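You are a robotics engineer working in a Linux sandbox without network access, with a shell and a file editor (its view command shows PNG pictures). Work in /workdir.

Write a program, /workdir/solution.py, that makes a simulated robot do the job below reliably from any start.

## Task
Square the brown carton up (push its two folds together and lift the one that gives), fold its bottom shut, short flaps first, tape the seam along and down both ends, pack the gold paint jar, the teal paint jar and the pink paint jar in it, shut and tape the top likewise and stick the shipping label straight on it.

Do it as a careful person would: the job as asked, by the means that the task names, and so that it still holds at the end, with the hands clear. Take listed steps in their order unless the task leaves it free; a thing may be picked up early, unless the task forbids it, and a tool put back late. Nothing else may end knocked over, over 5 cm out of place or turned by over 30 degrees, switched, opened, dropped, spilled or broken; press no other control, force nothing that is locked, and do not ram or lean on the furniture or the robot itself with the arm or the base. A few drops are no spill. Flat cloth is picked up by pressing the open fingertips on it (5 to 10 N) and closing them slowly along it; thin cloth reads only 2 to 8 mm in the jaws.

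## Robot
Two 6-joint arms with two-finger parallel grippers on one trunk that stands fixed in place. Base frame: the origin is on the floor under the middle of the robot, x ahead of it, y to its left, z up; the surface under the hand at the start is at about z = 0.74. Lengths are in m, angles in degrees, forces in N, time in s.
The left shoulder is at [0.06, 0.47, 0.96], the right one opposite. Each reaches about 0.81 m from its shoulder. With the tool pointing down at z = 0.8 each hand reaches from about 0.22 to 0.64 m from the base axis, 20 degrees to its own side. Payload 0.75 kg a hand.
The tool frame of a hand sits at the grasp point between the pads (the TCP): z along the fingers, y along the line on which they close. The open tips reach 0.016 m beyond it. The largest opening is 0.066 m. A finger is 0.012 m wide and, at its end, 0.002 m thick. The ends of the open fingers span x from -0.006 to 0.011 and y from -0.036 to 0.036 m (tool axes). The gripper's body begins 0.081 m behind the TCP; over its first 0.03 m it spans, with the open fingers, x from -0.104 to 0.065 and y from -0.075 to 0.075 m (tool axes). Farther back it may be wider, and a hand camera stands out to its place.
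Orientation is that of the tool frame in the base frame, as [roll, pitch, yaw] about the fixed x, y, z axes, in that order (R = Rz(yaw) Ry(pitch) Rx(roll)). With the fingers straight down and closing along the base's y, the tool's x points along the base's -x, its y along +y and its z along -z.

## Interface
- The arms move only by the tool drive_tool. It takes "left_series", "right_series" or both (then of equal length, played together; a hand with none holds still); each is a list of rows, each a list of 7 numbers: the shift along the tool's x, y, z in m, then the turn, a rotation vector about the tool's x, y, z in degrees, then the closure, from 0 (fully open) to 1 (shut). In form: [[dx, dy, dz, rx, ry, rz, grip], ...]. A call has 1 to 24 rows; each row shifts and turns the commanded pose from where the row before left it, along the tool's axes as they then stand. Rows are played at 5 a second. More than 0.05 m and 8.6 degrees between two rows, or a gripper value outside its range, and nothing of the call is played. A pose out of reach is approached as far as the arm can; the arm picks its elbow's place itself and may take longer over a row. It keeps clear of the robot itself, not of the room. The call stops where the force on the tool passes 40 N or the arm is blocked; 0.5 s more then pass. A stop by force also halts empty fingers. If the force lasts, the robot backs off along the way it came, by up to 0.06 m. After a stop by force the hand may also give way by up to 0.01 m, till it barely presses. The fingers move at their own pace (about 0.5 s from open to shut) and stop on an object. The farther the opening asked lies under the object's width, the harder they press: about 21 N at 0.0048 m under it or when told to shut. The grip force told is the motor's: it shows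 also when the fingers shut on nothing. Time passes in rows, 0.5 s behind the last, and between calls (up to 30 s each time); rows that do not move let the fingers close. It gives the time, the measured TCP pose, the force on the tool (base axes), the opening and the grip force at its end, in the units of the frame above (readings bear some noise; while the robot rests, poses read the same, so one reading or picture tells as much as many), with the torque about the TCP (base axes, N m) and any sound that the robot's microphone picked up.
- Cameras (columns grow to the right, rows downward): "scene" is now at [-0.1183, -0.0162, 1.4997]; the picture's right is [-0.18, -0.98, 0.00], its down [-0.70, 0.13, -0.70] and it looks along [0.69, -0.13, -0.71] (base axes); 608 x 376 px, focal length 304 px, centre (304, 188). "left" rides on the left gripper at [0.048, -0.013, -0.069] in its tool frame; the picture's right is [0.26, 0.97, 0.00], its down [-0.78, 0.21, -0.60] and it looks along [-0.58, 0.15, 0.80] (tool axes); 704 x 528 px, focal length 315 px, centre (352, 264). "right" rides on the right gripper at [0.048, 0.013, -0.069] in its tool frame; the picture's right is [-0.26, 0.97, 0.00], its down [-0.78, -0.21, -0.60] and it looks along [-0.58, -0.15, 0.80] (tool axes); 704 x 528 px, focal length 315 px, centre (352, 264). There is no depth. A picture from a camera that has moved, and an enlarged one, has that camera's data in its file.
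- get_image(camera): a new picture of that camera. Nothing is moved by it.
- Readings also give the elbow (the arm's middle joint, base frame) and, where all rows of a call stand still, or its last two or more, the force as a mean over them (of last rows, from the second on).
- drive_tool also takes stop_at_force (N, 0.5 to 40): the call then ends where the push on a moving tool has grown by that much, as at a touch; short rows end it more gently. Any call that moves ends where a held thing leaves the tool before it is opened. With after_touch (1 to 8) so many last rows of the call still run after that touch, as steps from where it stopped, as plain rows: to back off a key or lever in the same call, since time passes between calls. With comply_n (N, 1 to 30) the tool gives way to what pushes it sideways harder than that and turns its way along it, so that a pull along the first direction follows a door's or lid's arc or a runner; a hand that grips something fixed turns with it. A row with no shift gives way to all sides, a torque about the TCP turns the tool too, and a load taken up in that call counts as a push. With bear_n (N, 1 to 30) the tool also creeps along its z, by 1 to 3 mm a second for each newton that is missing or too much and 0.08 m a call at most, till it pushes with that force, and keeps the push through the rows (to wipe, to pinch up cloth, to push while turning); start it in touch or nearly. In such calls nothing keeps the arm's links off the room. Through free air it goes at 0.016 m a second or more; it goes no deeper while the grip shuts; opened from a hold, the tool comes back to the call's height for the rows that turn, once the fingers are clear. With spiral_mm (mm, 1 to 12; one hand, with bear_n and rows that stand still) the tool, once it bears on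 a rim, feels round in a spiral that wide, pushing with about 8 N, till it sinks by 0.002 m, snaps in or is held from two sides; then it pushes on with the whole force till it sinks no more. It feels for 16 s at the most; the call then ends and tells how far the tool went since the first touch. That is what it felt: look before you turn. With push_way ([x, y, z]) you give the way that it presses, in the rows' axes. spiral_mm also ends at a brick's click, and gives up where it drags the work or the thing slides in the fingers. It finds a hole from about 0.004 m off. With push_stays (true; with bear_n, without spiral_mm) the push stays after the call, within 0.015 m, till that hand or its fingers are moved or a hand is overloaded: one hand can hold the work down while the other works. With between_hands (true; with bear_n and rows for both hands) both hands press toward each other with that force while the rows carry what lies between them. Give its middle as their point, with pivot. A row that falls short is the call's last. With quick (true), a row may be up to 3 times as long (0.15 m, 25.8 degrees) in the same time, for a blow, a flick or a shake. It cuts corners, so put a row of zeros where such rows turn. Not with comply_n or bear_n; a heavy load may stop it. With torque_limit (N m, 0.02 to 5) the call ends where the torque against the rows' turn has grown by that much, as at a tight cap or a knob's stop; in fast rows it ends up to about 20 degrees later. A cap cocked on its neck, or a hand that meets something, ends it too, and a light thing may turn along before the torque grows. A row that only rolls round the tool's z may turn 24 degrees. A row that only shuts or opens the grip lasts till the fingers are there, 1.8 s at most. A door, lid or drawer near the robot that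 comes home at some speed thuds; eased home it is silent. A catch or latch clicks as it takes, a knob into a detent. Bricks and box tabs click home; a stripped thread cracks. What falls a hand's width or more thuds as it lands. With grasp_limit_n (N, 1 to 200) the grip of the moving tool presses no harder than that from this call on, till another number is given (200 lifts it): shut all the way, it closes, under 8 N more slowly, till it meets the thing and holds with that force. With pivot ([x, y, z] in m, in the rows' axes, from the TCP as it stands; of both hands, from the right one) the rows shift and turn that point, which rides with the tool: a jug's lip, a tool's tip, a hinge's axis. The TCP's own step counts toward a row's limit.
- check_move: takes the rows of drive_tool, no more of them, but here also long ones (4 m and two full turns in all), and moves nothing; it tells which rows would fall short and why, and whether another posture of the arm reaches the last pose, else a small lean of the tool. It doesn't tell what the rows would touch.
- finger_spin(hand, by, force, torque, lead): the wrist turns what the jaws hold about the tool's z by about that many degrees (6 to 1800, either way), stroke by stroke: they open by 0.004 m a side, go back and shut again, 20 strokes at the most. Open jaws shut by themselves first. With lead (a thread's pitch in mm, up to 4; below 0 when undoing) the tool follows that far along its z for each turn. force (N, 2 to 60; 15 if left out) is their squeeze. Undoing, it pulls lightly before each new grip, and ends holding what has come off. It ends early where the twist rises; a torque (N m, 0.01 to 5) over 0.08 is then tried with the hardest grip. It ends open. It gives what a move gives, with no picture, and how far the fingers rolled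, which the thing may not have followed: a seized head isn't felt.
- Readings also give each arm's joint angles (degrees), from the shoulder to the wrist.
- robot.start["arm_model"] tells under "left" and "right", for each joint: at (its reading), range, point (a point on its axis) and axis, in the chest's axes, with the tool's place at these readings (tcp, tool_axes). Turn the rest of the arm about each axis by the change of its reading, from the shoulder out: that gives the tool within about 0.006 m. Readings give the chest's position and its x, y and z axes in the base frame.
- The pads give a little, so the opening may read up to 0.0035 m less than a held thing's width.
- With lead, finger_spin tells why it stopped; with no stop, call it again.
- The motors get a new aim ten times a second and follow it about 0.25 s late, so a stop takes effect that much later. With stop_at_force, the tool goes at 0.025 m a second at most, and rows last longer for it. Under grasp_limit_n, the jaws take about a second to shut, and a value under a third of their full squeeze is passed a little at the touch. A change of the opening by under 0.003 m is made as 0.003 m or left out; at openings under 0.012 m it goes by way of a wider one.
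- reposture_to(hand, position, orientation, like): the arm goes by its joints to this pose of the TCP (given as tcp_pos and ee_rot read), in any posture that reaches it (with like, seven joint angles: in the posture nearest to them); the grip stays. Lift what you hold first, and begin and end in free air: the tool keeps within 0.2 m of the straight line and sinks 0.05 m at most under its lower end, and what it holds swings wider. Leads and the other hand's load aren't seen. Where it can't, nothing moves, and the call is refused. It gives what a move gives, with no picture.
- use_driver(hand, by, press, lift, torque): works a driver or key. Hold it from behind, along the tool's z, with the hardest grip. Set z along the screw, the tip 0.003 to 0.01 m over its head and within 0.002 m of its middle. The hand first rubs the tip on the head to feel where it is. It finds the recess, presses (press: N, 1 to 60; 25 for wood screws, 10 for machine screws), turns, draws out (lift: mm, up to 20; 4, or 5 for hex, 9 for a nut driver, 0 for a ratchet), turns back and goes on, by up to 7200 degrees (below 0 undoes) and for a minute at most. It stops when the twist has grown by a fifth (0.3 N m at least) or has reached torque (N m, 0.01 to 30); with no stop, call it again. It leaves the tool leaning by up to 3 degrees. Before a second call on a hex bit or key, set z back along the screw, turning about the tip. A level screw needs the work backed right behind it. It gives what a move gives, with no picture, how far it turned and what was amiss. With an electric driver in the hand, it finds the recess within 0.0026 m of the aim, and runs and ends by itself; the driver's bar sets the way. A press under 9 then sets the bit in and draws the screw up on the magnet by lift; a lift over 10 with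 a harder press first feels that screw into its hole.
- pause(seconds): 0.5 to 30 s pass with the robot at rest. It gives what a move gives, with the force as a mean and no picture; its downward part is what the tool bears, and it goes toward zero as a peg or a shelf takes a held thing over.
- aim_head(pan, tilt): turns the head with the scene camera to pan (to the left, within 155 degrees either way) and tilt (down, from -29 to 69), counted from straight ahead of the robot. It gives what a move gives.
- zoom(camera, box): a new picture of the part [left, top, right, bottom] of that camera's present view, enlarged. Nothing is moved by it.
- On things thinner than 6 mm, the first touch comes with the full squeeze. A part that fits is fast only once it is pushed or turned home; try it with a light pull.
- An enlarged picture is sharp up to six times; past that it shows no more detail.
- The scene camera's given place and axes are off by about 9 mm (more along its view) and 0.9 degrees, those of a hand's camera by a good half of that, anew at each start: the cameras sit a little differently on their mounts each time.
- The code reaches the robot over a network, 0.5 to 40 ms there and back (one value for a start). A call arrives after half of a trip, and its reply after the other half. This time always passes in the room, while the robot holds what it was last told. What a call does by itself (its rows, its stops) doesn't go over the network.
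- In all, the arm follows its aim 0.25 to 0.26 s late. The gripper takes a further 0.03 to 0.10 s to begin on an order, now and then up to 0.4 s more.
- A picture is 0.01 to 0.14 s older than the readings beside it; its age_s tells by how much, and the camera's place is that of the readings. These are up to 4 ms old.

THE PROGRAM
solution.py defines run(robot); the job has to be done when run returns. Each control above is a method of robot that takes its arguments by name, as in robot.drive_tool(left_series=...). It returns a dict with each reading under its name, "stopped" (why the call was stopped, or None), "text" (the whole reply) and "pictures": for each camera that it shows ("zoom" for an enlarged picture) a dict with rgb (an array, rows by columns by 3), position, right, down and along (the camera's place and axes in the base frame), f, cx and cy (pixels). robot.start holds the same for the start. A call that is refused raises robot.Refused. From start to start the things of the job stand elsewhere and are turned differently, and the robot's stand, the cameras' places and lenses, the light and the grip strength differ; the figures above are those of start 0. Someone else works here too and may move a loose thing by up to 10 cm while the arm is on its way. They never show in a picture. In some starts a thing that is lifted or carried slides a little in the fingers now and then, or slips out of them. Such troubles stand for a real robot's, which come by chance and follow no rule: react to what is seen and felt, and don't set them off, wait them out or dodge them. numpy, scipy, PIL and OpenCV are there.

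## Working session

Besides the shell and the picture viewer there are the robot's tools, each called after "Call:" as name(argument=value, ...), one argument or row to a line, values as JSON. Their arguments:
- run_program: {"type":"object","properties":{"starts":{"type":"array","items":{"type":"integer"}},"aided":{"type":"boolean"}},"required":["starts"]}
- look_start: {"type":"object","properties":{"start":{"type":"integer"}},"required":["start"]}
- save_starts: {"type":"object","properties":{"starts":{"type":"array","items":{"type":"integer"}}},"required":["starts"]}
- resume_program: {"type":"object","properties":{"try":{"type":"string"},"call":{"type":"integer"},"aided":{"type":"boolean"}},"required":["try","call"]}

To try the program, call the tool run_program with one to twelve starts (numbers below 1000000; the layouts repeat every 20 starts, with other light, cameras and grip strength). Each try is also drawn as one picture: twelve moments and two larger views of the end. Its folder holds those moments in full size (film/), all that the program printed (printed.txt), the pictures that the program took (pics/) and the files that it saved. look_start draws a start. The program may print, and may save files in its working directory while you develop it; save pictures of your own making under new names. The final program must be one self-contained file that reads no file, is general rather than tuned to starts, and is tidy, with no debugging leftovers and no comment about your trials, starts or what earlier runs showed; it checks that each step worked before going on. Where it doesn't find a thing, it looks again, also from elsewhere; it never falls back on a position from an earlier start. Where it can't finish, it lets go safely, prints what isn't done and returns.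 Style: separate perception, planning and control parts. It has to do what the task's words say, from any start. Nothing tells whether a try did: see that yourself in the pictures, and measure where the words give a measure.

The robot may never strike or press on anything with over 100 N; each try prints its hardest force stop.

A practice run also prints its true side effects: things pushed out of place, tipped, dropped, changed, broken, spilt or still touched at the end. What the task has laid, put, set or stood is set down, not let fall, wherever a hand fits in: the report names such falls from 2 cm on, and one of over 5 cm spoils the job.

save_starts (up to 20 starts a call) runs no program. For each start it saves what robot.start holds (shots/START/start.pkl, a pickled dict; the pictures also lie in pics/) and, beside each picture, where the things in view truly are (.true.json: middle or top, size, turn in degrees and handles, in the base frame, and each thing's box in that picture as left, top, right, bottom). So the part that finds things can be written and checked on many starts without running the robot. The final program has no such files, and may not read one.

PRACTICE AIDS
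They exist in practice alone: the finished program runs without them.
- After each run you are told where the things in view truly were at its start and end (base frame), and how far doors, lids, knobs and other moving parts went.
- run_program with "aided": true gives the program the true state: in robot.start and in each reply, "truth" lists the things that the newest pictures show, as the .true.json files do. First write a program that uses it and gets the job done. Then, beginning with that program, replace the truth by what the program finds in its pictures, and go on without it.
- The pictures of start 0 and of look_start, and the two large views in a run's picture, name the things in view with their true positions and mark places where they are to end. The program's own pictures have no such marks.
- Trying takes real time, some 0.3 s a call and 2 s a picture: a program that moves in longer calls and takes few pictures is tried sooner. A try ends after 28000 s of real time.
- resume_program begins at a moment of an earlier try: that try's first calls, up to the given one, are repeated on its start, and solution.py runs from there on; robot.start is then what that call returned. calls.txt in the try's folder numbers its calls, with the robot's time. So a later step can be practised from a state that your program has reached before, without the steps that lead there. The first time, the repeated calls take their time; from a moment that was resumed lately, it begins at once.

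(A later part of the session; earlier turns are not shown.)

```bash
cd /workdir && cat src/c_percept*
```

```text
# =====================================================================================================
# Perception
# =====================================================================================================

# hue, its tolerance, and the ranges of saturation and of brightness; the table is grey with brightness 1
COLOURS = {
    "card": (31, 13, (0.22, 0.61), (0.15, 9)),
    "tape": (30, 6.5, (0.6, 9), (0.25, 9)),
    "brown": (31, 13, (0.22, 9), (0.15, 9)),
    "gold": (43, 6.5, (0.5, 9), (0.5, 9)),
    "teal": (177, 20, (0.4, 9), (0.3, 9)),
    "pink": (331, 16, (0.42, 9), (0.4, 9)),
    "red": (3, 13, (0.42, 9), (0.3, 9)),
    "vivid": (0, 999, (0.33, 9), (0.25, 9)),
    "white": (0, 999, (-9, 0.15), (1.25, 9)),
    "grey": (0, 999, (-9, 0.13), (0.68, 1.3)),
    "dark": (0, 999, (-9, 0.28), (-9, 0.6)),
}


def ramp(excess, width):
    return np.clip(0.5 + excess / width, 0, 1)


class View:
    """A picture with the camera that took it."""

    def __init__(self, picture, mount=Pose((0, 0, 0)), grey=128.0):
        self.picture = picture
        self.pose = Pose(picture["position"], np.column_stack([picture[k] for k in ("right", "down", "along")])) @ mount
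        self.focal, self.centre = picture["f"], vec(picture["cx"], picture["cy"]) - 0.5
        self.size = vec(*picture["rgb"].shape[1::-1])
        self.grey, self.hsv = grey, None

    def pixels(self, points):
        seen = (np.asarray(points) - self.pose.p) @ self.pose.R
        return self.centre + self.focal * seen[..., :2] / np.maximum(seen[..., 2:], 1e-3)

    def on_level(self, pixels, z):
        """Where the rays through the pixels meet a level."""
        flat = (np.asarray(pixels, float) - self.centre) / self.focal
        rays = np.concatenate([flat, np.ones_like(flat[..., :1])], -1) @ self.pose.R.T
        return self.pose.p + rays * (z - self.pose.p[2]) / rays[..., 2:]

    def scale(self, point):
        """Pixels to a metre at a point."""
        return self.focal / ((np.asarray(point) - self.pose.p) @ self.pose.R[:, 2])

    def colour(self, name):
        """From 0 to 1 for each pixel."""
        if self.hsv is None:
            balanced = cv2.GaussianBlur(np.float32(self.picture["rgb"] / self.grey), (0, 0), 0.7)
            self.hsv = cv2.split(cv2.cvtColor(balanced, cv2.COLOR_RGB2HSV))
        hue, tolerance, *ranges = COLOURS[name]
        match = ramp(tolerance - np.abs(wrap(self.hsv[0] - hue)), 4)
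        for channel, (low, high) in zip(self.hsv[1:], ranges):
            match = match * ramp(np.minimum(channel - low, high - channel), 0.1)
        return np.float32(match)

    def mask(self, shape):
        mask = np.zeros(self.picture["rgb"].shape[:2], np.uint8)
        for part in shape:
            corners = np.int32(np.clip(self.pixels(part), -9000, 9000) * 16)
            cv2.fillConvexPoly(mask, cv2.convexHull(corners), 1, cv2.LINE_8, 4)
        return mask

    def at(self, image, points, outside=0.0):
        """The values of an image of this view at points of the room."""
        return sample(image, self.pixels(points), outside)

    def evidence(self, name):
        """1 where a thing of that colour is, -1 where it is not, 0 where an arm may hide it."""
        return (2 * self.colour(name) - 1) * (1 - self.colour("dark"))


def sample(image, pixels, outside=0.0):
    return ndimage.map_coordinates(image, [pixels[..., 1], pixels[..., 0]], order=1, cval=outside)


def covered(view, evidence, shape):
    mask = view.mask(shape)
    return cv2.mean(evidence, mask)[0] * cv2.countNonZero(mask)


def climb(score, guess, steps, halvings=5):
    """Pattern search for the numbers with the highest score."""
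    best, steps = vec(*guess), vec(*steps)
    top = score(best)
    ways = list(np.eye(len(best)))
    ways += [a + sign * b for k, a in enumerate(ways) for b in ways[:k] for sign in (1, -1)]
    for _ in range(halvings + 1):
        for _ in range(12):
            before = top
            for way in ways:
                for sign in (1, -1):
                    while (tried := score(best + sign * way * steps)) > top:
                        best, top = best + sign * way * steps, tried
            if top == before:
                break
        steps = steps / 2
    return best, top


def filled(view, name, shape):
    """The share of a shape's unhidden part that has the colour."""
    mask = view.mask(shape)
    return cv2.mean(view.colour(name), mask)[0] / max(1e-3, cv2.mean(1 - view.colour("dark") * (1 - view.colour(name)), mask)[0])


# ----- the scene camera's mount and colours -----------------------------------------------------------

def plate_edges():
    """Points on the rear and side edges of the robot's own base plate, and the ways out from them."""
    rear = [((PLATE_REAR, y, PLATE_TOP), (-1, 0, 0)) for y in np.linspace(-0.585, 0.585, 70)]
    sides = [((x, s * PLATE_SIDE, PLATE_TOP), (0, s, 0)) for x in np.linspace(-0.23, -0.08, 25) for s in (1, -1)]
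    return (np.array(column, float) for column in zip(*rear, *sides))


def edges_seen(view, reach):
    """The plate's edge points that show as a step from dark to bright, with their pixels and normals."""
    points, ways = plate_edges()
    pixels = view.pixels(points)
    along = view.pixels(points + 0.001 * np.cross(UP, ways)) - pixels
    along /= np.linalg.norm(along, axis=1, keepdims=True) + 1e-9
    normal = along[:, ::-1] * (-1, 1)
    offsets = np.arange(-reach, reach + 0.1, 0.25)
    across = pixels[:, None] + offsets[:, None] * normal[:, None]
    bright = np.float32(view.picture["rgb"].max(2))
    profile = np.mean([sample(bright, across + k * along[:, None], np.nan) for k in (-1, 0, 1)], 0)
    slope = ndimage.gaussian_filter1d(profile, 3, axis=1, order=1, mode="nearest")
    found = []
    for k in np.flatnonzero(np.isfinite(profile).all(1)):
        peak = slope[k].argmax()
        if 8 <= peak < len(offsets) - 8 and profile[k, peak + 8] > 1.4 * profile[k, peak - 8]:
            before, top, after = slope[k, peak - 1:peak + 2]
            offset = offsets[peak] + 0.125 * (before - after) / (before - 2 * top + after - 1e-9)
            found.append((*points[k], *(pixels[k] + offset * normal[k]), *normal[k]))
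    return np.reshape(found, (-1, 7))


def mount_from(pictures):
    """How the scene camera truly sits on its mount, from pictures of the base plate."""
    usual = vec(0.006, 0.006, 0.009, 0.6, 0.6, 0.6)
    numbers = np.zeros(6)

    def mount(x):
        return Pose(x[:3], turn(x[3:]))

    for reach in (16, 7, 4):
        seen = [edges_seen(View(picture, mount(numbers)), reach * picture["f"] / 250) for picture in pictures]

        def misses(x):
            gaps = [np.sum((View(picture, mount(x)).pixels(rows[:, :3]) - rows[:, 3:5]) * rows[:, 5:], 1)
                    for picture, rows in zip(pictures, seen)]
            return np.concatenate([*gaps, 0.25 * x / usual])

        numbers = optimize.least_squares(misses, numbers, loss="cauchy", f_scale=reach / 10, x_scale=usual).x
    return mount(numbers)


def table_grey(view):
    """The colour of the bare table in this camera."""
    points = block(np.linspace(0.2, 0.6, 40), np.linspace(-0.7, 0.8, 150), (TABLE,))
    colours = np.stack([view.at(np.float32(channel), points) for channel in cv2.split(view.picture["rgb"])], -1)
    pale = colours[colours.min(1) > 0.75 * colours.max(1)]
    return np.median(pale[pale.max(1) > 0.8 * np.median(pale)], 0) if len(pale) > 20 else view.grey


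# ----- the things -------------------------------------------------------------------------------------

def blobs(view, mask, z, least):
    """The middles, on a level, of the patches of at least that area (m2) over the table; the largest first."""
    _, _, stats, middles = cv2.connectedComponentsWithStats(np.uint8(mask > 0.5))
    found = [(area / view.scale(point) ** 2, point)
             for area, point in zip(stats[1:, cv2.CC_STAT_AREA], view.on_level(middles[1:], z))]
    return [point for area, point in sorted(found, key=lambda blob: -blob[0])
            if area > least and 0.17 < point[0] < 0.8 and abs(point[1]) < 0.9]


def find_jar(view, colour, near=None, foot=TABLE):
    """The foot of the upright jar of that colour, or None. Its label is left out, and its colour must end with it."""
    match, evidence = view.colour(colour), view.evidence(colour)
    top, around = [cylinder(0, 0, 0.023, (0.044, JAR_HEIGHT))], [cylinder(0, 0, 0.035, (-0.004, 0.072))]

    def quality(x):
        jar = Pose((*x, foot))
        inside, ring = view.mask(placed(jar, top)), view.mask(placed(jar, around)) & ~view.mask(placed(jar, JAR))
        return cv2.mean(evidence, inside)[0] - 1.5 * cv2.mean(match, ring)[0]

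    points = blobs(view, match, foot + 0.05, 0.0005)[:4] if near is None else [near]
    fits = [climb(quality, point[:2], (0.008, 0.008), 4) for point in points]
    place, best = max(fits, key=lambda result: result[1], default=(None, 0))
    return Pose((*place, foot)) if best > 0.45 else None


def fit_on_table(view, layers, starts, height=0.0, steps=(0.016, 0.016, 8)):
    """The place and yaw at which the shapes of the layers, each with its evidence, fit best."""
    def score(x):
        return sum(covered(view, evidence, placed(on_table(*x, height), shape)) for evidence, shape in layers)

    rough = max((climb(score, start, steps, 1) for start in starts), key=lambda result: result[1])[0]
    return on_table(*climb(score, rough, np.divide(steps, 4), 3)[0], height)


def find_gun(view):
    """The frame of the tape gun as it lies, or None."""
    rolls = blobs(view, view.colour("tape"), TABLE + 0.04, 0.002)
    starts = [(*(roll - rz(yaw) @ (-0.11, 0.058, 0))[:2], yaw) for roll in rolls[:3] for yaw in (-30, 10, 50)]
    if not starts:
        return None
    body = np.maximum(view.evidence("tape"), view.evidence("red"))
    gun = fit_on_table(view, [(view.evidence("red"), GUN_RED), (body, GUN_ROLL)], starts, GUN_AXIS_HEIGHT)
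    return gun if filled(view, "red", placed(gun, GUN_RED)) > 0.7 else None


def find_grip(view, tool):
    """How the tape gun stands to the hand's reading, as the tool's pose in the gun's frame; or None."""
    usual = vec(0.004, 0.004, 0.004, 2.5, 2.5, 2.5, 0.5)
    brown, tape, red = (view.evidence(name) for name in ("brown", "tape", "red"))
    layers = [(np.maximum(brown, red), GUN_ROLL), (tape, GUN_STRIP), (red, GUN_RED)]

    def gun(x):
        return tool @ Pose(x[:3], turn(x[3:6])) @ TAKING_GRIP.toward(SWUNG_GRIP, 0.5 + x[6]).inverse()

    def score(x):
        area = sum(covered(view, evidence, placed(gun(x), shape)) for evidence, shape in layers) / view.scale(tool.p) ** 2
        return area - 0.0001 * np.sum((x / usual) ** 2)

    best = max((climb(score, np.r_[np.zeros(6), swing], usual, 3) for swing in (-0.5, 0.5)), key=lambda result: result[1])[0]
    return gun(best).inverse() @ tool if filled(view, "tape", placed(gun(best), GUN_ROLL + GUN_STRIP)) > 0.55 else None


def fit_carton(view, evidence, guess, free_skew=False, reach=0.016):
    """The carton that covers the evidence best near a guess, and its score in m2."""
    def carton(x):
        return guess.but(x=x[0], y=x[1], heading=x[2], skew=x[3] if free_skew else guess.skew)

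    count = 4 if free_skew else 3
    smooth = cv2.GaussianBlur(evidence, (0, 0), 0.0015 * view.scale(guess.pose.p))
    best, score = climb(lambda x: covered(view, smooth, carton(x).shape), (*guess.place, guess.skew)[:count],
                        (reach, reach, 6, 6)[:count], 4)
    return carton(best), score / view.scale(guess.pose.p) ** 2


def find_carton(view, *guesses):
    """The carton in the state of the guess that fits best, near the guesses or at any patch of card; or None."""
    evidence = view.evidence("brown")
    elsewhere = (point[:2] for point in blobs(view, view.colour("card"), guesses[0].p[2], 0.015)[:3])
    for x, y in (guesses[0].p[:2], *elsewhere):
        fits = [fit_carton(view, evidence, guess.but(x=x, y=y), guess.may_shear) for guess in guesses]
        carton, _ = max(fits, key=lambda fit: fit[1])
        around = view.mask(carton.p + 1.2 * (carton.shape - carton.p)) - view.mask(carton.shape)
        if filled(view, "brown", carton.shape) > 0.85 and cv2.mean(view.colour("card"), around)[0] < 0.35:
            return carton
    return None


def is_taped(view, carton):
    """Whether tape runs along the seam and down the near wall."""
    pieces = [block((u, u + 0.04), (-0.006, 0.006), (CARD,)) for u in np.arange(-0.1, 0.08, 0.04)]
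    pieces += [block((-LENGTH / 2 - CARD,), (-0.006, 0.006), (-0.034, -0.012))]
    return all(filled(view, "tape", [carton.rim @ piece]) > 0.5 for piece in pieces)


def lies_in(view, colour, carton):
    """Whether as much of the colour shows within the carton as half a jar's lid would."""
    inside = carton.pose @ block((-0.06, 0.06), (-WIDTH / 2, WIDTH / 2), (-DEPTH / 2, 0.02))
    return covered(view, view.colour(colour), [inside]) > 1.5 * (JAR_RADIUS * view.scale(carton.p)) ** 2


def bare_table(view, spot):
    return filled(view, "grey", [cylinder(spot[0], spot[1], 0.05, (TABLE,))])


def cloths(view):
    """The rough bulk of each brightly coloured thing on the table."""
    vivid = np.uint8(view.colour("vivid") * (1 - view.colour("brown")) > 0.5)
    shape = []
    for outline in cv2.findContours(vivid, cv2.RETR_EXTERNAL, cv2.CHAIN_APPROX_SIMPLE)[0]:
        points = view.on_level(cv2.convexHull(outline)[:, 0], TABLE + 0.02)
        middle = points.mean(0)
        if cv2.contourArea(outline) > 0.007 * view.scale(middle) ** 2 and 0.2 < middle[0] < 0.8:
            shape.append(points + 0.03 * UP)
    return shape


def paper(view):
    """White paper, its print included."""
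    size = 2 * int(0.006 * view.scale((0.5, 0, TABLE))) + 1
    closed = cv2.morphologyEx(np.uint8(view.colour("white") > 0.5), cv2.MORPH_CLOSE, np.ones((size, size)))
    return np.maximum(view.colour("white"), np.float32(cv2.erode(np.uint8(ndimage.binary_fill_holes(closed)), None)))


def find_label(view, z, yaws=(-25, 0, 25), near=None):
    """The frame of the label where it lies level, x along it, or None."""
    sheet = paper(view)
    best, found = 0.6, None
    for middle in blobs(view, sheet, z, 0.003)[:5]:
        if near is not None and norm(middle[:2] - near[:2]) > 0.12:
            continue
        label = fit_on_table(view, [(2 * sheet - 1, LABEL)], [(*middle[:2], yaw) for yaw in yaws], z - TABLE, (0.008, 0.008, 8))
        inside = view.mask(placed(label, LABEL))
        ring = view.mask(placed(label, [LABEL[0] * 1.3])) - inside
        quality = cv2.mean(sheet, inside)[0] - cv2.mean(sheet, ring)[0]
        if quality > best:
            best, found = quality, label
    return found


def find_leaflet(view):
    """The middle of the foot of the leaflet that stands behind the work, x toward its back, or None."""
    sheet = paper(view)
    middles = blobs(view, sheet, TABLE + 0.13, 0.03)
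    starts = [(middle[0] - 0.067, middle[1], 0) for middle in middles if abs(middle[1]) < 0.5]
    return fit_on_table(view, [(2 * sheet - 1, LEAFLET)], starts) if starts else None


def find_table_edge(view):
    """How far ahead the table begins."""
    xs = np.arange(0.2, 0.36, 0.004)
    top = np.maximum(view.colour("grey"), view.colour("white"))
    bare = np.array([np.quantile(view.at(top, block((x,), np.linspace(-0.45, 0.45, 60), (TABLE,))), 0.8) for x in xs])
    return xs[np.flatnonzero(np.r_[True, bare[1:] < 0.7])[-1]]


class Eyes:
    """Takes the pictures."""

    HEAD, NECK = vec(-0.207, 0, 1.49), 0.083
    SECTORS = ((0, 52), (-30, 52), (30, 52))

    def __init__(self, robot):
        self.robot, self.mount, self.grey, self.last = robot, Pose((0, 0, 0)), 128.0, None
        self.hand_greys = {hand: table_grey(View(robot.start["pictures"][hand])) for hand in HANDS}

    def picture(self, camera):
        return self.robot.get_image(camera=camera)["pictures"][camera]

    def wide(self, pan, tilt):
        self.robot.aim_head(pan=pan, tilt=tilt)
        self.last = View(self.picture("scene"), self.mount, self.grey)
        return self.last

    def calibrate(self):
        self.mount = mount_from([self.wide(pan, 66).picture for pan in (-130, -70, 70, 130)])
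        self.grey = table_grey(self.wide(*self.SECTORS[0]))
        return View(self.last.picture, self.mount, self.grey)

    def close_up(self, point, radius):
        """An enlarged view of what lies within the radius of the point."""
        way = point - self.HEAD
        out = norm(way[:2]) - self.NECK
        self.robot.aim_head(pan=float(atan(way[1], way[0])), tilt=float(min(69, atan(-way[2], out))))
        middle = self.last.size / 2
        half = middle * min(1, radius * self.last.focal / np.hypot(out, way[2]) / middle[1])
        box = [int(round(edge)) for edge in (*(middle - half), *(middle + half))]
        return View(self.robot.zoom(camera="scene", box=box)["pictures"]["zoom"], self.mount, self.grey)

    def from_hand(self, hand):
        return View(self.picture(hand), grey=self.hand_greys[hand])

    def find(self, finder, radius, near=None):
        """What the finder makes of a close look: near a point first, then wherever a wide look shows the thing."""
        found = None if near is None else finder(self.close_up(near, radius))
        if found is not None and norm((found.p - near)[:2]) < radius / 3:
            return found
        for sector in self.SECTORS:
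            found = found or finder(self.wide(*sector))
            if found is not None and (found := finder(self.close_up(found.p, radius))) is not None:
                return found
        return None
```

```bash
cd /workdir && cat src/d_plan*
```

```text
# =====================================================================================================
# Planning
# =====================================================================================================

DOWN = axes(-UP, y=(0, 1, 0))
FINGERTIP = vec(0.002, 0, 0.016)


def aimed(azimuth, tilt):
    """Fingers down, and tilted to point toward the azimuth."""
    return rz(azimuth) @ ry(-tilt) @ DOWN


def tip_at(point, R):
    """The tool's pose that puts the middle of the fingertips at the point."""
    return Pose(np.asarray(point) - R @ FINGERTIP, R)


def bearing(hand, point):
    return atan(*(point - shoulder(hand))[1::-1])


def stretch(hand, pose):
    return norm(pose @ (0, 0, -HAND) - shoulder(hand))


def eased(hand, pose, limit=0.58):
    """The pose, leant about the fingertips toward the shoulder as far as the arm's reach needs it."""
    tip = pose @ FINGERTIP
    axis = unit(np.cross(-pose.R[:, 2], shoulder(hand) - tip))
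    leant = (tip_at(tip, turn(degrees * axis) @ pose.R) for degrees in range(0, 46, 3))
    return min(leant, key=lambda each: max(stretch(hand, each), limit))


# ----- where the hands go at the carton ---------------------------------------------------------------

# A hand's tilt at a fold, and whether its long camera stalk points away from the robot (1) or toward it (-1).
OPENING_STANCES = {"left": (36, -1), "right": (33, 1)}
LEANING_SKEW, HELD_SKEW, HANGING_SKEW, OVERBENT_SKEW = 37.0, 15.0, 28.0, -60.0


def at_fold(floor, hand, y, z, stance):
    """The shut fingers beside the lying carton, their thin edge along its fold."""
    tilt, facing = stance
    return floor @ tip_at((0, y, z), axes((0, -SIDE[hand] * sin(tilt), -cos(tilt)), x=(-facing, 0, 0)))


def fold_y(hand):
    return LENGTH / 2 if hand == "left" else -LENGTH / 2 - WIDTH


def beside_fold(floor, hand, gap, z, stances=OPENING_STANCES):
    return at_fold(floor, hand, fold_y(hand) + SIDE[hand] * gap, z, stances[hand])


def on_arc(floor, angle, push=0.0, inward=0.0, z=0.007):
    """The right hand in the fold that rises."""
    radius = WIDTH - inward
    return at_fold(floor, "right", -LENGTH / 2 - 0.002 - radius * cos(angle) + push, z + radius * sin(angle),
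                   OPENING_STANCES["right"])


def raising(floor, angle, along, z=0.0):
    """The left hand in its fold, which it lifts along the wall's slope."""
    point = LENGTH / 2 + 0.0015 - along * cos(angle) + 0.002 * sin(angle), z + along * sin(angle)
    return at_fold(floor, "left", *point, (np.interp(along, (0, 0.015, 0.035, 0.06), (36, 42, 50, 58)), -1))


def pinch(carton, hand, out, back=0.0, tilt=None, slant=0.0, aside=0.0, deep=0.02):
    """The grip on the edge of a short flap that is bent out. The hand tilts outward and slants along the edge."""
    s, tilt = SIDE[hand], out if tilt is None else tilt
    edge = carton.hinge("short", hand) @ Pose((0, 0, 0), rx(-out)) @ Pose((s * aside, 0, FLAP), rx(out - tilt))
    z = vec(-s * sin(slant), 0, -cos(slant))
    return edge @ Pose((deep - back) * z, axes(z, y=(0, s, 0)))


def by_short_flap(carton, hand, out, back=0.0, tilt=None):
    """The grip by which the standing carton is carried."""
    return pinch(carton, hand, out, back, tilt, slant=0 if hand == "left" else -18)


def standing_up(lying, standing, slant):
    """The left hand's ways to the lying carton's near flap and round with it. Its grip takes out some skew."""
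    def grip(carton, out, back=0.0):
        return pinch(carton, "left", out, back, slant=slant, aside=0.041, deep=0.028)

    cartons = turning(lying.but(skew=min(lying.skew, HELD_SKEW)), standing)
    outward = 0.012 * lying.hinge("short", "left").R[:, 1] * lying.is_tube
    return ([Pose(grip(lying, 0, back).p + outward, grip(cartons[0], 0).R) for back in (0.06, 0.035, 0)],
            [grip(carton, 1.5 * k).shifted(0, 0, up) for k, (carton, up) in
             enumerate(zip(cartons, (0.01, 0.025, 0.03, 0.03, 0.03, 0.03, 0.022)))])


def turning(first, last, count=6):
    return [first.toward(last, k / count) for k in range(count + 1)]


PUSHING_GAP = 0.045


def astride(carton, hand, y, z, lean=0.0):
    """The open jaws astride a short wall and its flap; the hand's cameras stay above the long flaps."""
    return carton.hinge("short", hand) @ tip_at((-0.018, y, z), rx(-lean) @ axes((-sin(12), 0, -cos(12)), x=(1, 0, 0)))


def push_short(carton, hand, angle, up=0.0, lean=23.0):
    """The outer finger's pad on a short flap that is folded in by the angle. The pad keeps the walls from giving way."""
    pad = rx(angle) @ (0, CARD / 2, 0.05)
    return astride(carton, hand, pad[1] - PUSHING_GAP / 2 * cos(lean), pad[2] + PUSHING_GAP / 2 * sin(lean) + up, lean)


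HOLD_AT, HOLDING_GAP = -0.045, 0.048


def on_seam(carton, across, z):
    """The left hand over the seam, its jaws across it."""
    rim = carton.rim
    R = eased("left", tip_at(rim @ (HOLD_AT, 0, -0.013), aimed(rim.yaw - 22, 30)), 0.575).R
    return tip_at(rim @ (HOLD_AT, across, z), R)


def push_long(carton, hand, angle, up=0.0):
    """The outer finger's pad on a long flap that is folded in by the angle; the inner finger stays above both flaps."""
    hinge = carton.hinge("long", hand)
    if hand == "left":
        R, along, gap = turn(-30 * hinge.R[:, 0]) @ on_seam(carton, 0, 0).R, HOLD_AT + 0.01, FULL_OPENING
    else:
        R, along, gap = hinge.R @ rz(28) @ axes((0, -sin(41), -cos(41)), x=(1, 0, 0)), -HOLD_AT - 0.04, HOLDING_GAP
    pad = hinge @ (rx(angle) @ (along, CARD / 2, np.interp(angle, (0, 50), (0.057, 0.052))) + up * UP)
    return tip_at(pad - np.sign(R[:, 1] @ hinge.R[:, 1]) * R[:, 1] * gap / 2, R)


def beside_seam(carton, along, across, z):
    """The left hand on its flap, leaning out of the tape gun's way."""
    return carton.rim @ tip_at((along, across, z), rx(-45) @ aimed(0, 10))


def hug(carton, hand, slope, gap, lift=0.0):
    """The open fingertips on a short wall, for the quarter turn from upside down to lying; half way they slope so far down."""
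    out, down = vec(-SIDE[hand], 0, 0), unit((0, -1, 1))
    R = axes(down * sin(slope) - out * cos(slope), x=down + out)
    return (carton.pose @ Pose(out * (LENGTH / 2 + CARD + gap) - R @ (-0.006, 0, 0.016), R)).shifted(0, 0, lift)


# ----- the jars ---------------------------------------------------------------------------------------

JAR_GRIP = 0.061
# Where each jar is let down and where it ends, along and across the seam, and the hand's azimuth and tilt.
BERTHS = (((0, 0.036), (-0.002, 0.053), 0, 15), ((0, -0.036), (-0.002, -0.053), 180, 15), ((0.024, 0), (0.006, 0), 180, 8))


def jar_grip(foot, azimuth, tilt, up=0.0):
    return Pose(foot + (JAR_GRIP + up) * UP, aimed(azimuth, tilt))


def tilt_for(hand, *feet):
    """The least tilt with which the hand reaches jars at these places."""
    return min(range(0, 46, 5), key=lambda tilt: max(
        0.575, *(stretch(hand, jar_grip(foot, bearing(hand, foot), tilt, up)) for foot in feet for up in (0, 0.09))))


def in_berth(carton, berth, spot, up):
    floor = carton.pose @ (*spot, 0)
    return jar_grip(vec(*floor[:2], TABLE + CARD), carton.heading + berth[2], berth[3], up)


# ----- the tape gun -----------------------------------------------------------------------------------

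def gun_pickup(gun, askew=16):
    """The ways down to the handle, up with the gun on its nose, and round till its roll faces the work.

    The hand keeps askew to the arm by that much, so that the wrist is never straight.
    """
    grip = gun @ TAKING_GRIP.p
    yaw = max(gun.yaw, bearing("right", grip) + askew)

    def at(pitch, swing=0.0, up=0.0, lag=0.0):
        nose = rz(yaw + swing) @ ry(pitch) @ (vec(0.012, 0.0315, -GUN_AXIS_HEIGHT) - TAKING_GRIP.p)
        return Pose((*grip[:2], TABLE - nose[2] + up), rz(yaw + swing) @ ry(lag) @ TAKING_GRIP.R)

    return ([at(0, up=0.065), at(0)], [at(pitch, pitch / 2) for pitch in (10, 20, 30, 34)],
            [at(pitch, swing, up, pitch - 26) for pitch, swing, up in
             ((50, 35, 0.05), (65, 70, 0.1), (65, 100, 0.14), (65, 130, 0.14))])


def roller_at(carton, along, z, lean, across=0.0):
    """The gun's frame with the roller over the seam; the handle leans toward the robot."""
    return carton.rim @ Pose((along, across, z), ry(-lean) @ np.column_stack([(0, 0, -1), (1, 0, 0), (0, -1, 0)]))


TAPE_ROUTE = ((0.17, 0.03, -10), (0.15, -0.025, -25), (0.11, -0.025, -25), (0.1, 0.035, 8), (0.1, 0.01, 8),
              (-0.095, 0.01, 8), (-0.138, 0.025, 50), (-0.135, -0.015, 68), (-0.12, -0.045, 66), (-0.16, 0.06, 15))


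# ----- the label --------------------------------------------------------------------------------------

LABEL_PINCH = -0.04


def label_grip(label, tilt, along=0.0, up=0.0, back=0.0, azimuth=0.0):
    """The jaws above and below the label's near end."""
    R = rz(azimuth) @ ry(tilt) @ axes((1, 0, 0), y=UP)
    return label @ Pose(vec(LABEL_PINCH + along, 0, up) - R @ (FINGERTIP + (0, 0, back)), R)


def label_place(carton):
    """On the left half of the top, lying along the seam."""
    return carton.rim @ Pose((0, 0.031, 0.002))


def on_label(label, along, across, z):
    return label @ tip_at((along, across, z), rz(135) @ aimed(0, 25))


# ----- room to move -----------------------------------------------------------------------------------

# Balls (x, y, z, radius) that fill a hand, in its tool frame, and the tape gun, in its own.
HAND_BALLS = np.array([(0, 0.057, -0.092, 0.02), (0, -0.057, -0.092, 0.02), (0, 0.025, -0.098, 0.028),
                       (0, -0.025, -0.098, 0.028), (-0.082, 0, -0.108, 0.03), (-0.045, 0, -0.11, 0.026),
                       (-0.03, 0.04, -0.1, 0.022), (-0.03, -0.04, -0.1, 0.022),
                       (0.052, 0.013, -0.072, 0.014), (0.052, -0.013, -0.072, 0.014), (0, 0, -0.14, 0.035),
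                       (0, 0, -0.2, 0.045), (0.002, 0, -0.045, 0.022), (0.002, 0, -0.015, 0.012), (0.002, 0, 0.01, 0.004)])
GUN_BALLS = np.array([(-0.108 + 0.028 * cos(a), 0.06 + 0.028 * sin(a), 0, 0.031) for a in range(0, 360, 60)]
                     + [(x, 0.033, 0, 0.019) for x in (-0.18, -0.23, -0.275)] + [(0, 0, z, 0.015) for z in (-0.015, 0.015)])


def balls_at(pose, balls):
    return np.column_stack([pose @ balls[:, :3], balls[:, 3]])


def arm_balls(hand, pose, joints):
    """The hand and the forearm."""
    wrist = pose @ (0, 0, -HAND)
    elbow = shoulder(hand) + rz(-SIDE[hand] * joints[0]) @ ry(joints[1] + ELBOW_OFFSET) @ UP * UPPER_ARM
    forearm = [(*(wrist + share * (elbow - wrist)), 0.035) for share in (0.25, 0.5)]
    return np.vstack([balls_at(pose, HAND_BALLS), forearm])


def carton_balls(carton):
    corners = carton.shape[:, [0, 1, 4, 5]]
    points = np.concatenate([corners, (corners + corners[:, [2, 3, 0, 1]]) / 2]).reshape(-1, 3)
    return np.column_stack([points, np.zeros(len(points))])


def shortfall(have, comfortable):
    return np.maximum(0.0, 1 - have / comfortable) ** 2


class Room:
    """What stands about on the table, as columns, and how hard it makes a move."""

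    CELL, CORNER, CELLS = 0.008, vec(0.0, -0.9, TABLE), (110, 230, 40)

    def __init__(self, shape, table_edge):
        self.table_edge = table_edge
        heights = np.zeros(self.CELLS[:2], np.float32)
        for part in sorted(PLATE + list(shape), key=lambda part: part[:, 2].max()):
            corners = np.int32((part[:, 1::-1] - self.CORNER[1::-1]) / self.CELL * 16)
            cv2.fillConvexPoly(heights, cv2.convexHull(corners), part[:, 2].max() - TABLE, cv2.LINE_8, 4)
        solid = np.arange(self.CELLS[2]) * self.CELL < heights[..., None]
        self.distance = (ndimage.distance_transform_edt(~solid) - ndimage.distance_transform_edt(solid)) * self.CELL

    def gap(self, balls):
        cells = ((balls[:, :3] - self.CORNER) / self.CELL).T
        return (ndimage.map_coordinates(self.distance, cells, order=1, mode="nearest") - balls[:, 3]).min()

    def carton_strain(self, *cartons):
        """About 1 where the carton touches something or comes near to falling off the table."""
        return max(shortfall(self.gap(carton_balls(carton)), 0.025) + shortfall(carton.x - self.table_edge - 0.065, 0.025)
                   for carton in cartons)

    def strain(self, hand, poses, grip=None, comfortable=0.025):
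        """About 1 where the arm, going through the poses, touches something or is at the end of its reach or a joint."""
        options = postures(hand, poses)
        balls = [arm_balls(hand, pose, joints) for pose, joints in zip(poses, options[0])]
        balls += [balls_at(pose @ grip.inverse(), GUN_BALLS) for pose in poses if grip is not None]
        return (shortfall(self.gap(np.vstack(balls)), comfortable)
                + shortfall(0.602 - max(stretch(hand, pose) for pose in poses), 0.025)
                + shortfall(max(map(joint_spare, options)), 12) + shortfall(least_bend(options[0]), 15))

    def both(self, way):
        return sum(self.strain(hand, way(hand)) for hand in HANDS)


def easiest(strain, usual, steps):
    """The numbers near the usual ones with the least strain."""
    def score(x):
        return -strain(x) - 0.004 * np.sum(((x - usual) / steps) ** 2)

    best, top = climb(score, usual, steps, 2)
    if top > -0.15:
        return best
    scattered = usual + steps * np.random.default_rng(0).uniform(-3.5, 3.5, (60 * len(usual), len(usual)))
    fits = [(best, top)] + [climb(score, start, steps, 2) for start in sorted(scattered, key=score)[-2:]]
    return max(fits, key=lambda result: result[1])[0]


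# ----- the ways to and from the work ------------------------------------------------------------------

CLEAR_HEIGHT = 1.03
PARKED = vec(-45, -20, 85)


def raised(hand, joints):
    """The joints that hold the hand as these do, but above everything on the table."""
    pose = tool_at(hand, joints)
    balls = balls_at(pose, HAND_BALLS)
    pose = pose.shifted(0, 0, max(0.0, CLEAR_HEIGHT - (balls[:, 2] - balls[:, 3]).min()))
    wrist = pose @ (0, 0, -HAND) - shoulder(hand)
    excess = norm(wrist[:2]) - np.sqrt(0.575 ** 2 - wrist[2] ** 2)
    pose = pose.shifted(-unit(wrist * (1, 1, 0)) * max(0.0, excess))
    return np.clip(joints_near(hand, pose, joints), JOINT_RANGE[:, 0] + 3, JOINT_RANGE[:, 1] - 3)


def lookout(hand):
    """From here the hand's camera overlooks its half of the table."""
    return Pose((0.28, 0.25 * SIDE[hand], 1.12), DOWN)


def way_out(hand, joints):
    """Up, and out to the side, where the arm hides nothing."""
    up = raised(hand, joints)
    return [up, np.r_[PARKED, up[3:]]]


def rows_between(hand, first, last, pace):
    """How many rows it takes to turn the joints evenly from the first to the last."""
    poses = [tool_at(hand, first + k / 8 * (last - first)) for k in range(9)]
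    steps = [before.inverse() @ after for before, after in zip(poses, poses[1:])]
    return int(max(np.abs(last - first).max() / 9, *(8 * max(norm(s.p) / 0.042, norm(turn_of(s.R)) / 7.5) for s in steps)) / pace) + 1


def posture_for(hand, path):
    """Joints for the first pose from which the path can be played, with the forearm twisted little if that will do."""
    return max(postures(hand, between(path)), key=lambda joints: min(joint_spare(joints), 20) - abs(joints[0, 3]) / 30)[0]


def way_in(hand, path):
    """From the side to the first pose of a path."""
    joints = posture_for(hand, path)
    return way_out(hand, joints)[::-1] + [joints]


# ----- the places at which the work is done -----------------------------------------------------------

def plan_parking(room, bare, foot):
    """The nearest spot out of the work's way for a jar; bare tells how much of a spot's ground is bare table."""
    spots = [vec(x, y, TABLE) for x in np.arange(room.table_edge + 0.06, 0.5, 0.02) for y in np.arange(0.3, 0.8, 0.02)]
    free = [spot for spot in spots if room.gap(np.array([(*spot[:2], TABLE + 0.03, 0)])) > 0.075 and bare(spot) > 0.9]
    return min(free, key=lambda spot: norm(spot - foot) + abs(spot[0] - 0.36), default=None)


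def reaching_strain(room, lying):
    return min(room.strain("left", standing_up(lying, lying, slant)[0]) + (slant - 45) / 70 for slant in (45, 55))


def opening_strain(room, flat, along):
    floor = flat.floor @ Pose((along, 0, 0))
    ways = {"left": [beside_fold(floor, "left", 0.018, 0), raising(floor, 80, 0.035), raising(floor, 115, 0.06)],
            "right": [beside_fold(floor, "right", 0.018, 0), on_arc(floor, 60), on_arc(floor, 115)]}
    return (room.carton_strain(flat, flat.skewed(-26.0)) + room.both(ways.get) + shortfall(0.045 - abs(along), 0.035)
            + reaching_strain(room, flat.skewed(LEANING_SKEW)))


def plan_opening(room, flat):
    """Where the flat carton is opened, which is where it lies if that will do, and how far along the folds."""
    along = easiest(lambda x: opening_strain(room, flat, x[0]), vec(0), vec(0.01))[0]
    here = opening_strain(room, flat, along)
    if here < 0.15:
        return flat, along
    usual = vec(np.clip(flat.x, 0.38, 0.43), max(flat.y, -0.19), -5, 0)
    best = easiest(lambda x: opening_strain(room, flat.at(x), x[3]), usual, vec(0.02, 0.04, 8, 0.015))
    return (flat, along) if here < opening_strain(room, flat.at(best), best[3]) + 0.1 else (flat.at(best), best[3])


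def sliding_strain(room, flat, goal, stances, along):
    floors = [carton.floor @ Pose((along, 0, 0)) for carton in (flat, goal)]
    return shortfall(0.1 - abs(along), 0.04) + room.both(
        lambda hand: [beside_fold(floor, hand, 0.016, 0, stances) for floor in floors])


def plan_sliding(room, flat, goal):
    """The two hands' stances, and their place along the folds."""
    def plan(x, facing):
        return {"left": (x[0], facing), "right": (x[1], 1)}, x[2]

    plans = [plan(easiest(lambda x: sliding_strain(room, flat, goal, *plan(x, facing)), vec(22, 22, 0), vec(5, 5, 0.02)), facing)
             for facing in (1, -1)]
    return min(plans, key=lambda each: round(sliding_strain(room, flat, goal, *each), 1))


def carrying_strain(room, carton):
    return room.both(lambda hand: [by_short_flap(carton, hand, 10, 0.045)])


def standing_strain(room, lying, standing, slant):
    return (room.carton_strain(*turning(lying, standing, 3)) + room.strain("left", sum(standing_up(lying, standing, slant), []))
            + carrying_strain(room, standing) + (0 if lying.is_tube else packing_strain(room, standing)))


def plan_standing(room, lying):
    """Where the lying carton is stood up, and the hand's slant for it."""
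    standing = lying.but(roll=STANDING, skew=HANGING_SKEW if lying.is_tube else lying.skew)
    usual = vec(0.36, -0.02, 25, 45) if lying.is_tube else vec(0.37, 0.03, 10, 45)
    best = easiest(lambda x: standing_strain(room, lying, standing.at(x), x[3]) + shortfall(11 - abs(x[3] - 50), 6),
                   usual, vec(0.015, 0.03, 6, 2.5))
    return standing.at(best), best[3]


def plan_overbending(room, carton, skew):
    """Where the carton is bent to that skew."""
    bent = carton.but(skew=skew)
    return bent.at(easiest(lambda x: room.carton_strain(bent.at(x)) + carrying_strain(room, bent.at(x)),
                           vec(0.37, -0.05, 25 + skew / 2), vec(0.015, 0.03, 6)))


def taping_strain(room, carton):
    shut = carton.but(flaps=FLAPS_SHUT)
    left = [push_long(carton, "left", -18, 0.045), push_long(carton, "left", 66), on_seam(shut, 0, -0.013),
            beside_seam(shut, 0, 0.05, 0)]
    right = [push_long(carton, "right", -18, 0.045), push_long(carton, "right", 58)]
    return (room.carton_strain(carton) + room.strain("left", left) + room.strain("right", right)
            + room.strain("right", [roller_at(shut, *point) @ SWUNG_GRIP for point in TAPE_ROUTE], SWUNG_GRIP)
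            + carrying_strain(room, carton)
            + room.both(lambda hand: [push_short(carton, hand, -15, 0.04), push_short(carton, hand, 115)])
            + room.both(lambda hand: [astride(carton, hand, -0.015, z) for z in (0.055, -0.025)]))


def hug_strain(room, first, last, slopes):
    way = turning(first, last, 4)
    return room.carton_strain(*way) + sum(
        room.strain(hand, [hug(step, hand, slope, gap, lift) for step, gap, lift in
                           zip(way, (0.035, 0, 0, 0, 0.035), (0, 0.022, 0.022, 0.022, 0))])
        for hand, slope in zip(HANDS, slopes))


def lying_after(taped):
    """The carton with its taped end up, told from its open end."""
    return taped.but(roll=UPSIDE_DOWN, skew=-taped.skew, flaps=FLAPS_OPEN, other_flaps=FLAPS_SHUT)


def plan_taping(room, carton):
    """Where the standing carton is shut and taped."""
    def strain(x):
        tipping = room.both(lambda hand: [hug(lying_after(carton.at(x)), hand, 42, 0.035)])
        return taping_strain(room, carton.at(x)) + (tipping if carton.is_tube else 0)

    return carton.at(easiest(strain, vec(0.385, -0.11, 52), vec(0.015, 0.03, 5)))


def packing_strain(room, carton):
    return sum(room.strain("left", [in_berth(carton, berth, berth[0], 0.19), in_berth(carton, berth, berth[1], 0)])
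               for berth in BERTHS)


def plan_jar_azimuth(room, carton, berth, foot):
    """The hand's azimuth at the jar, from which it gets to the berth within its joints' range."""
    def strain(azimuth):
        way = [jar_grip(foot, azimuth, berth[3], up) for up in (0, 0.19)] + [in_berth(carton, berth, berth[0], 0.19)]
        return room.strain("left", between(way, 0.1, 30)) + 0.05 * (wrap(azimuth - carton.heading - berth[2]) / 180) ** 2

    return min(range(-180, 180, 15), key=strain)


def plan_hug(room, carton):
    """Where the upside-down carton is laid on its side, and the two hands' slopes for it."""
    lying = carton.but(roll=LYING)

    def strain(x):
        return hug_strain(room, carton, lying.at(x), x[3:]) + reaching_strain(room, lying.at(x))

    best = max((easiest(strain, vec(0.4, -0.03, 10, slope, 42), vec(0.015, 0.04, 8, 3, 3)) for slope in (32, 48)),
               key=lambda x: -strain(x))
    return lying.at(best), dict(zip(HANDS, best[3:]))


def label_route(label, tilt, azimuth):
    return [label_grip(label, tilt, back=0.04, azimuth=azimuth), label_grip(label, tilt, azimuth=azimuth),
            label_grip(label, tilt, -0.06, 0.04, azimuth=azimuth)]


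def plan_label(room, label):
    """The hand's tilt and azimuth for taking the label, and the strain of it."""
    def strain(x):
        return room.strain("left", label_route(label, *x), comfortable=0.015)

    best = easiest(strain, vec(15, 0), vec(3, 4))
    return best, strain(best)
```

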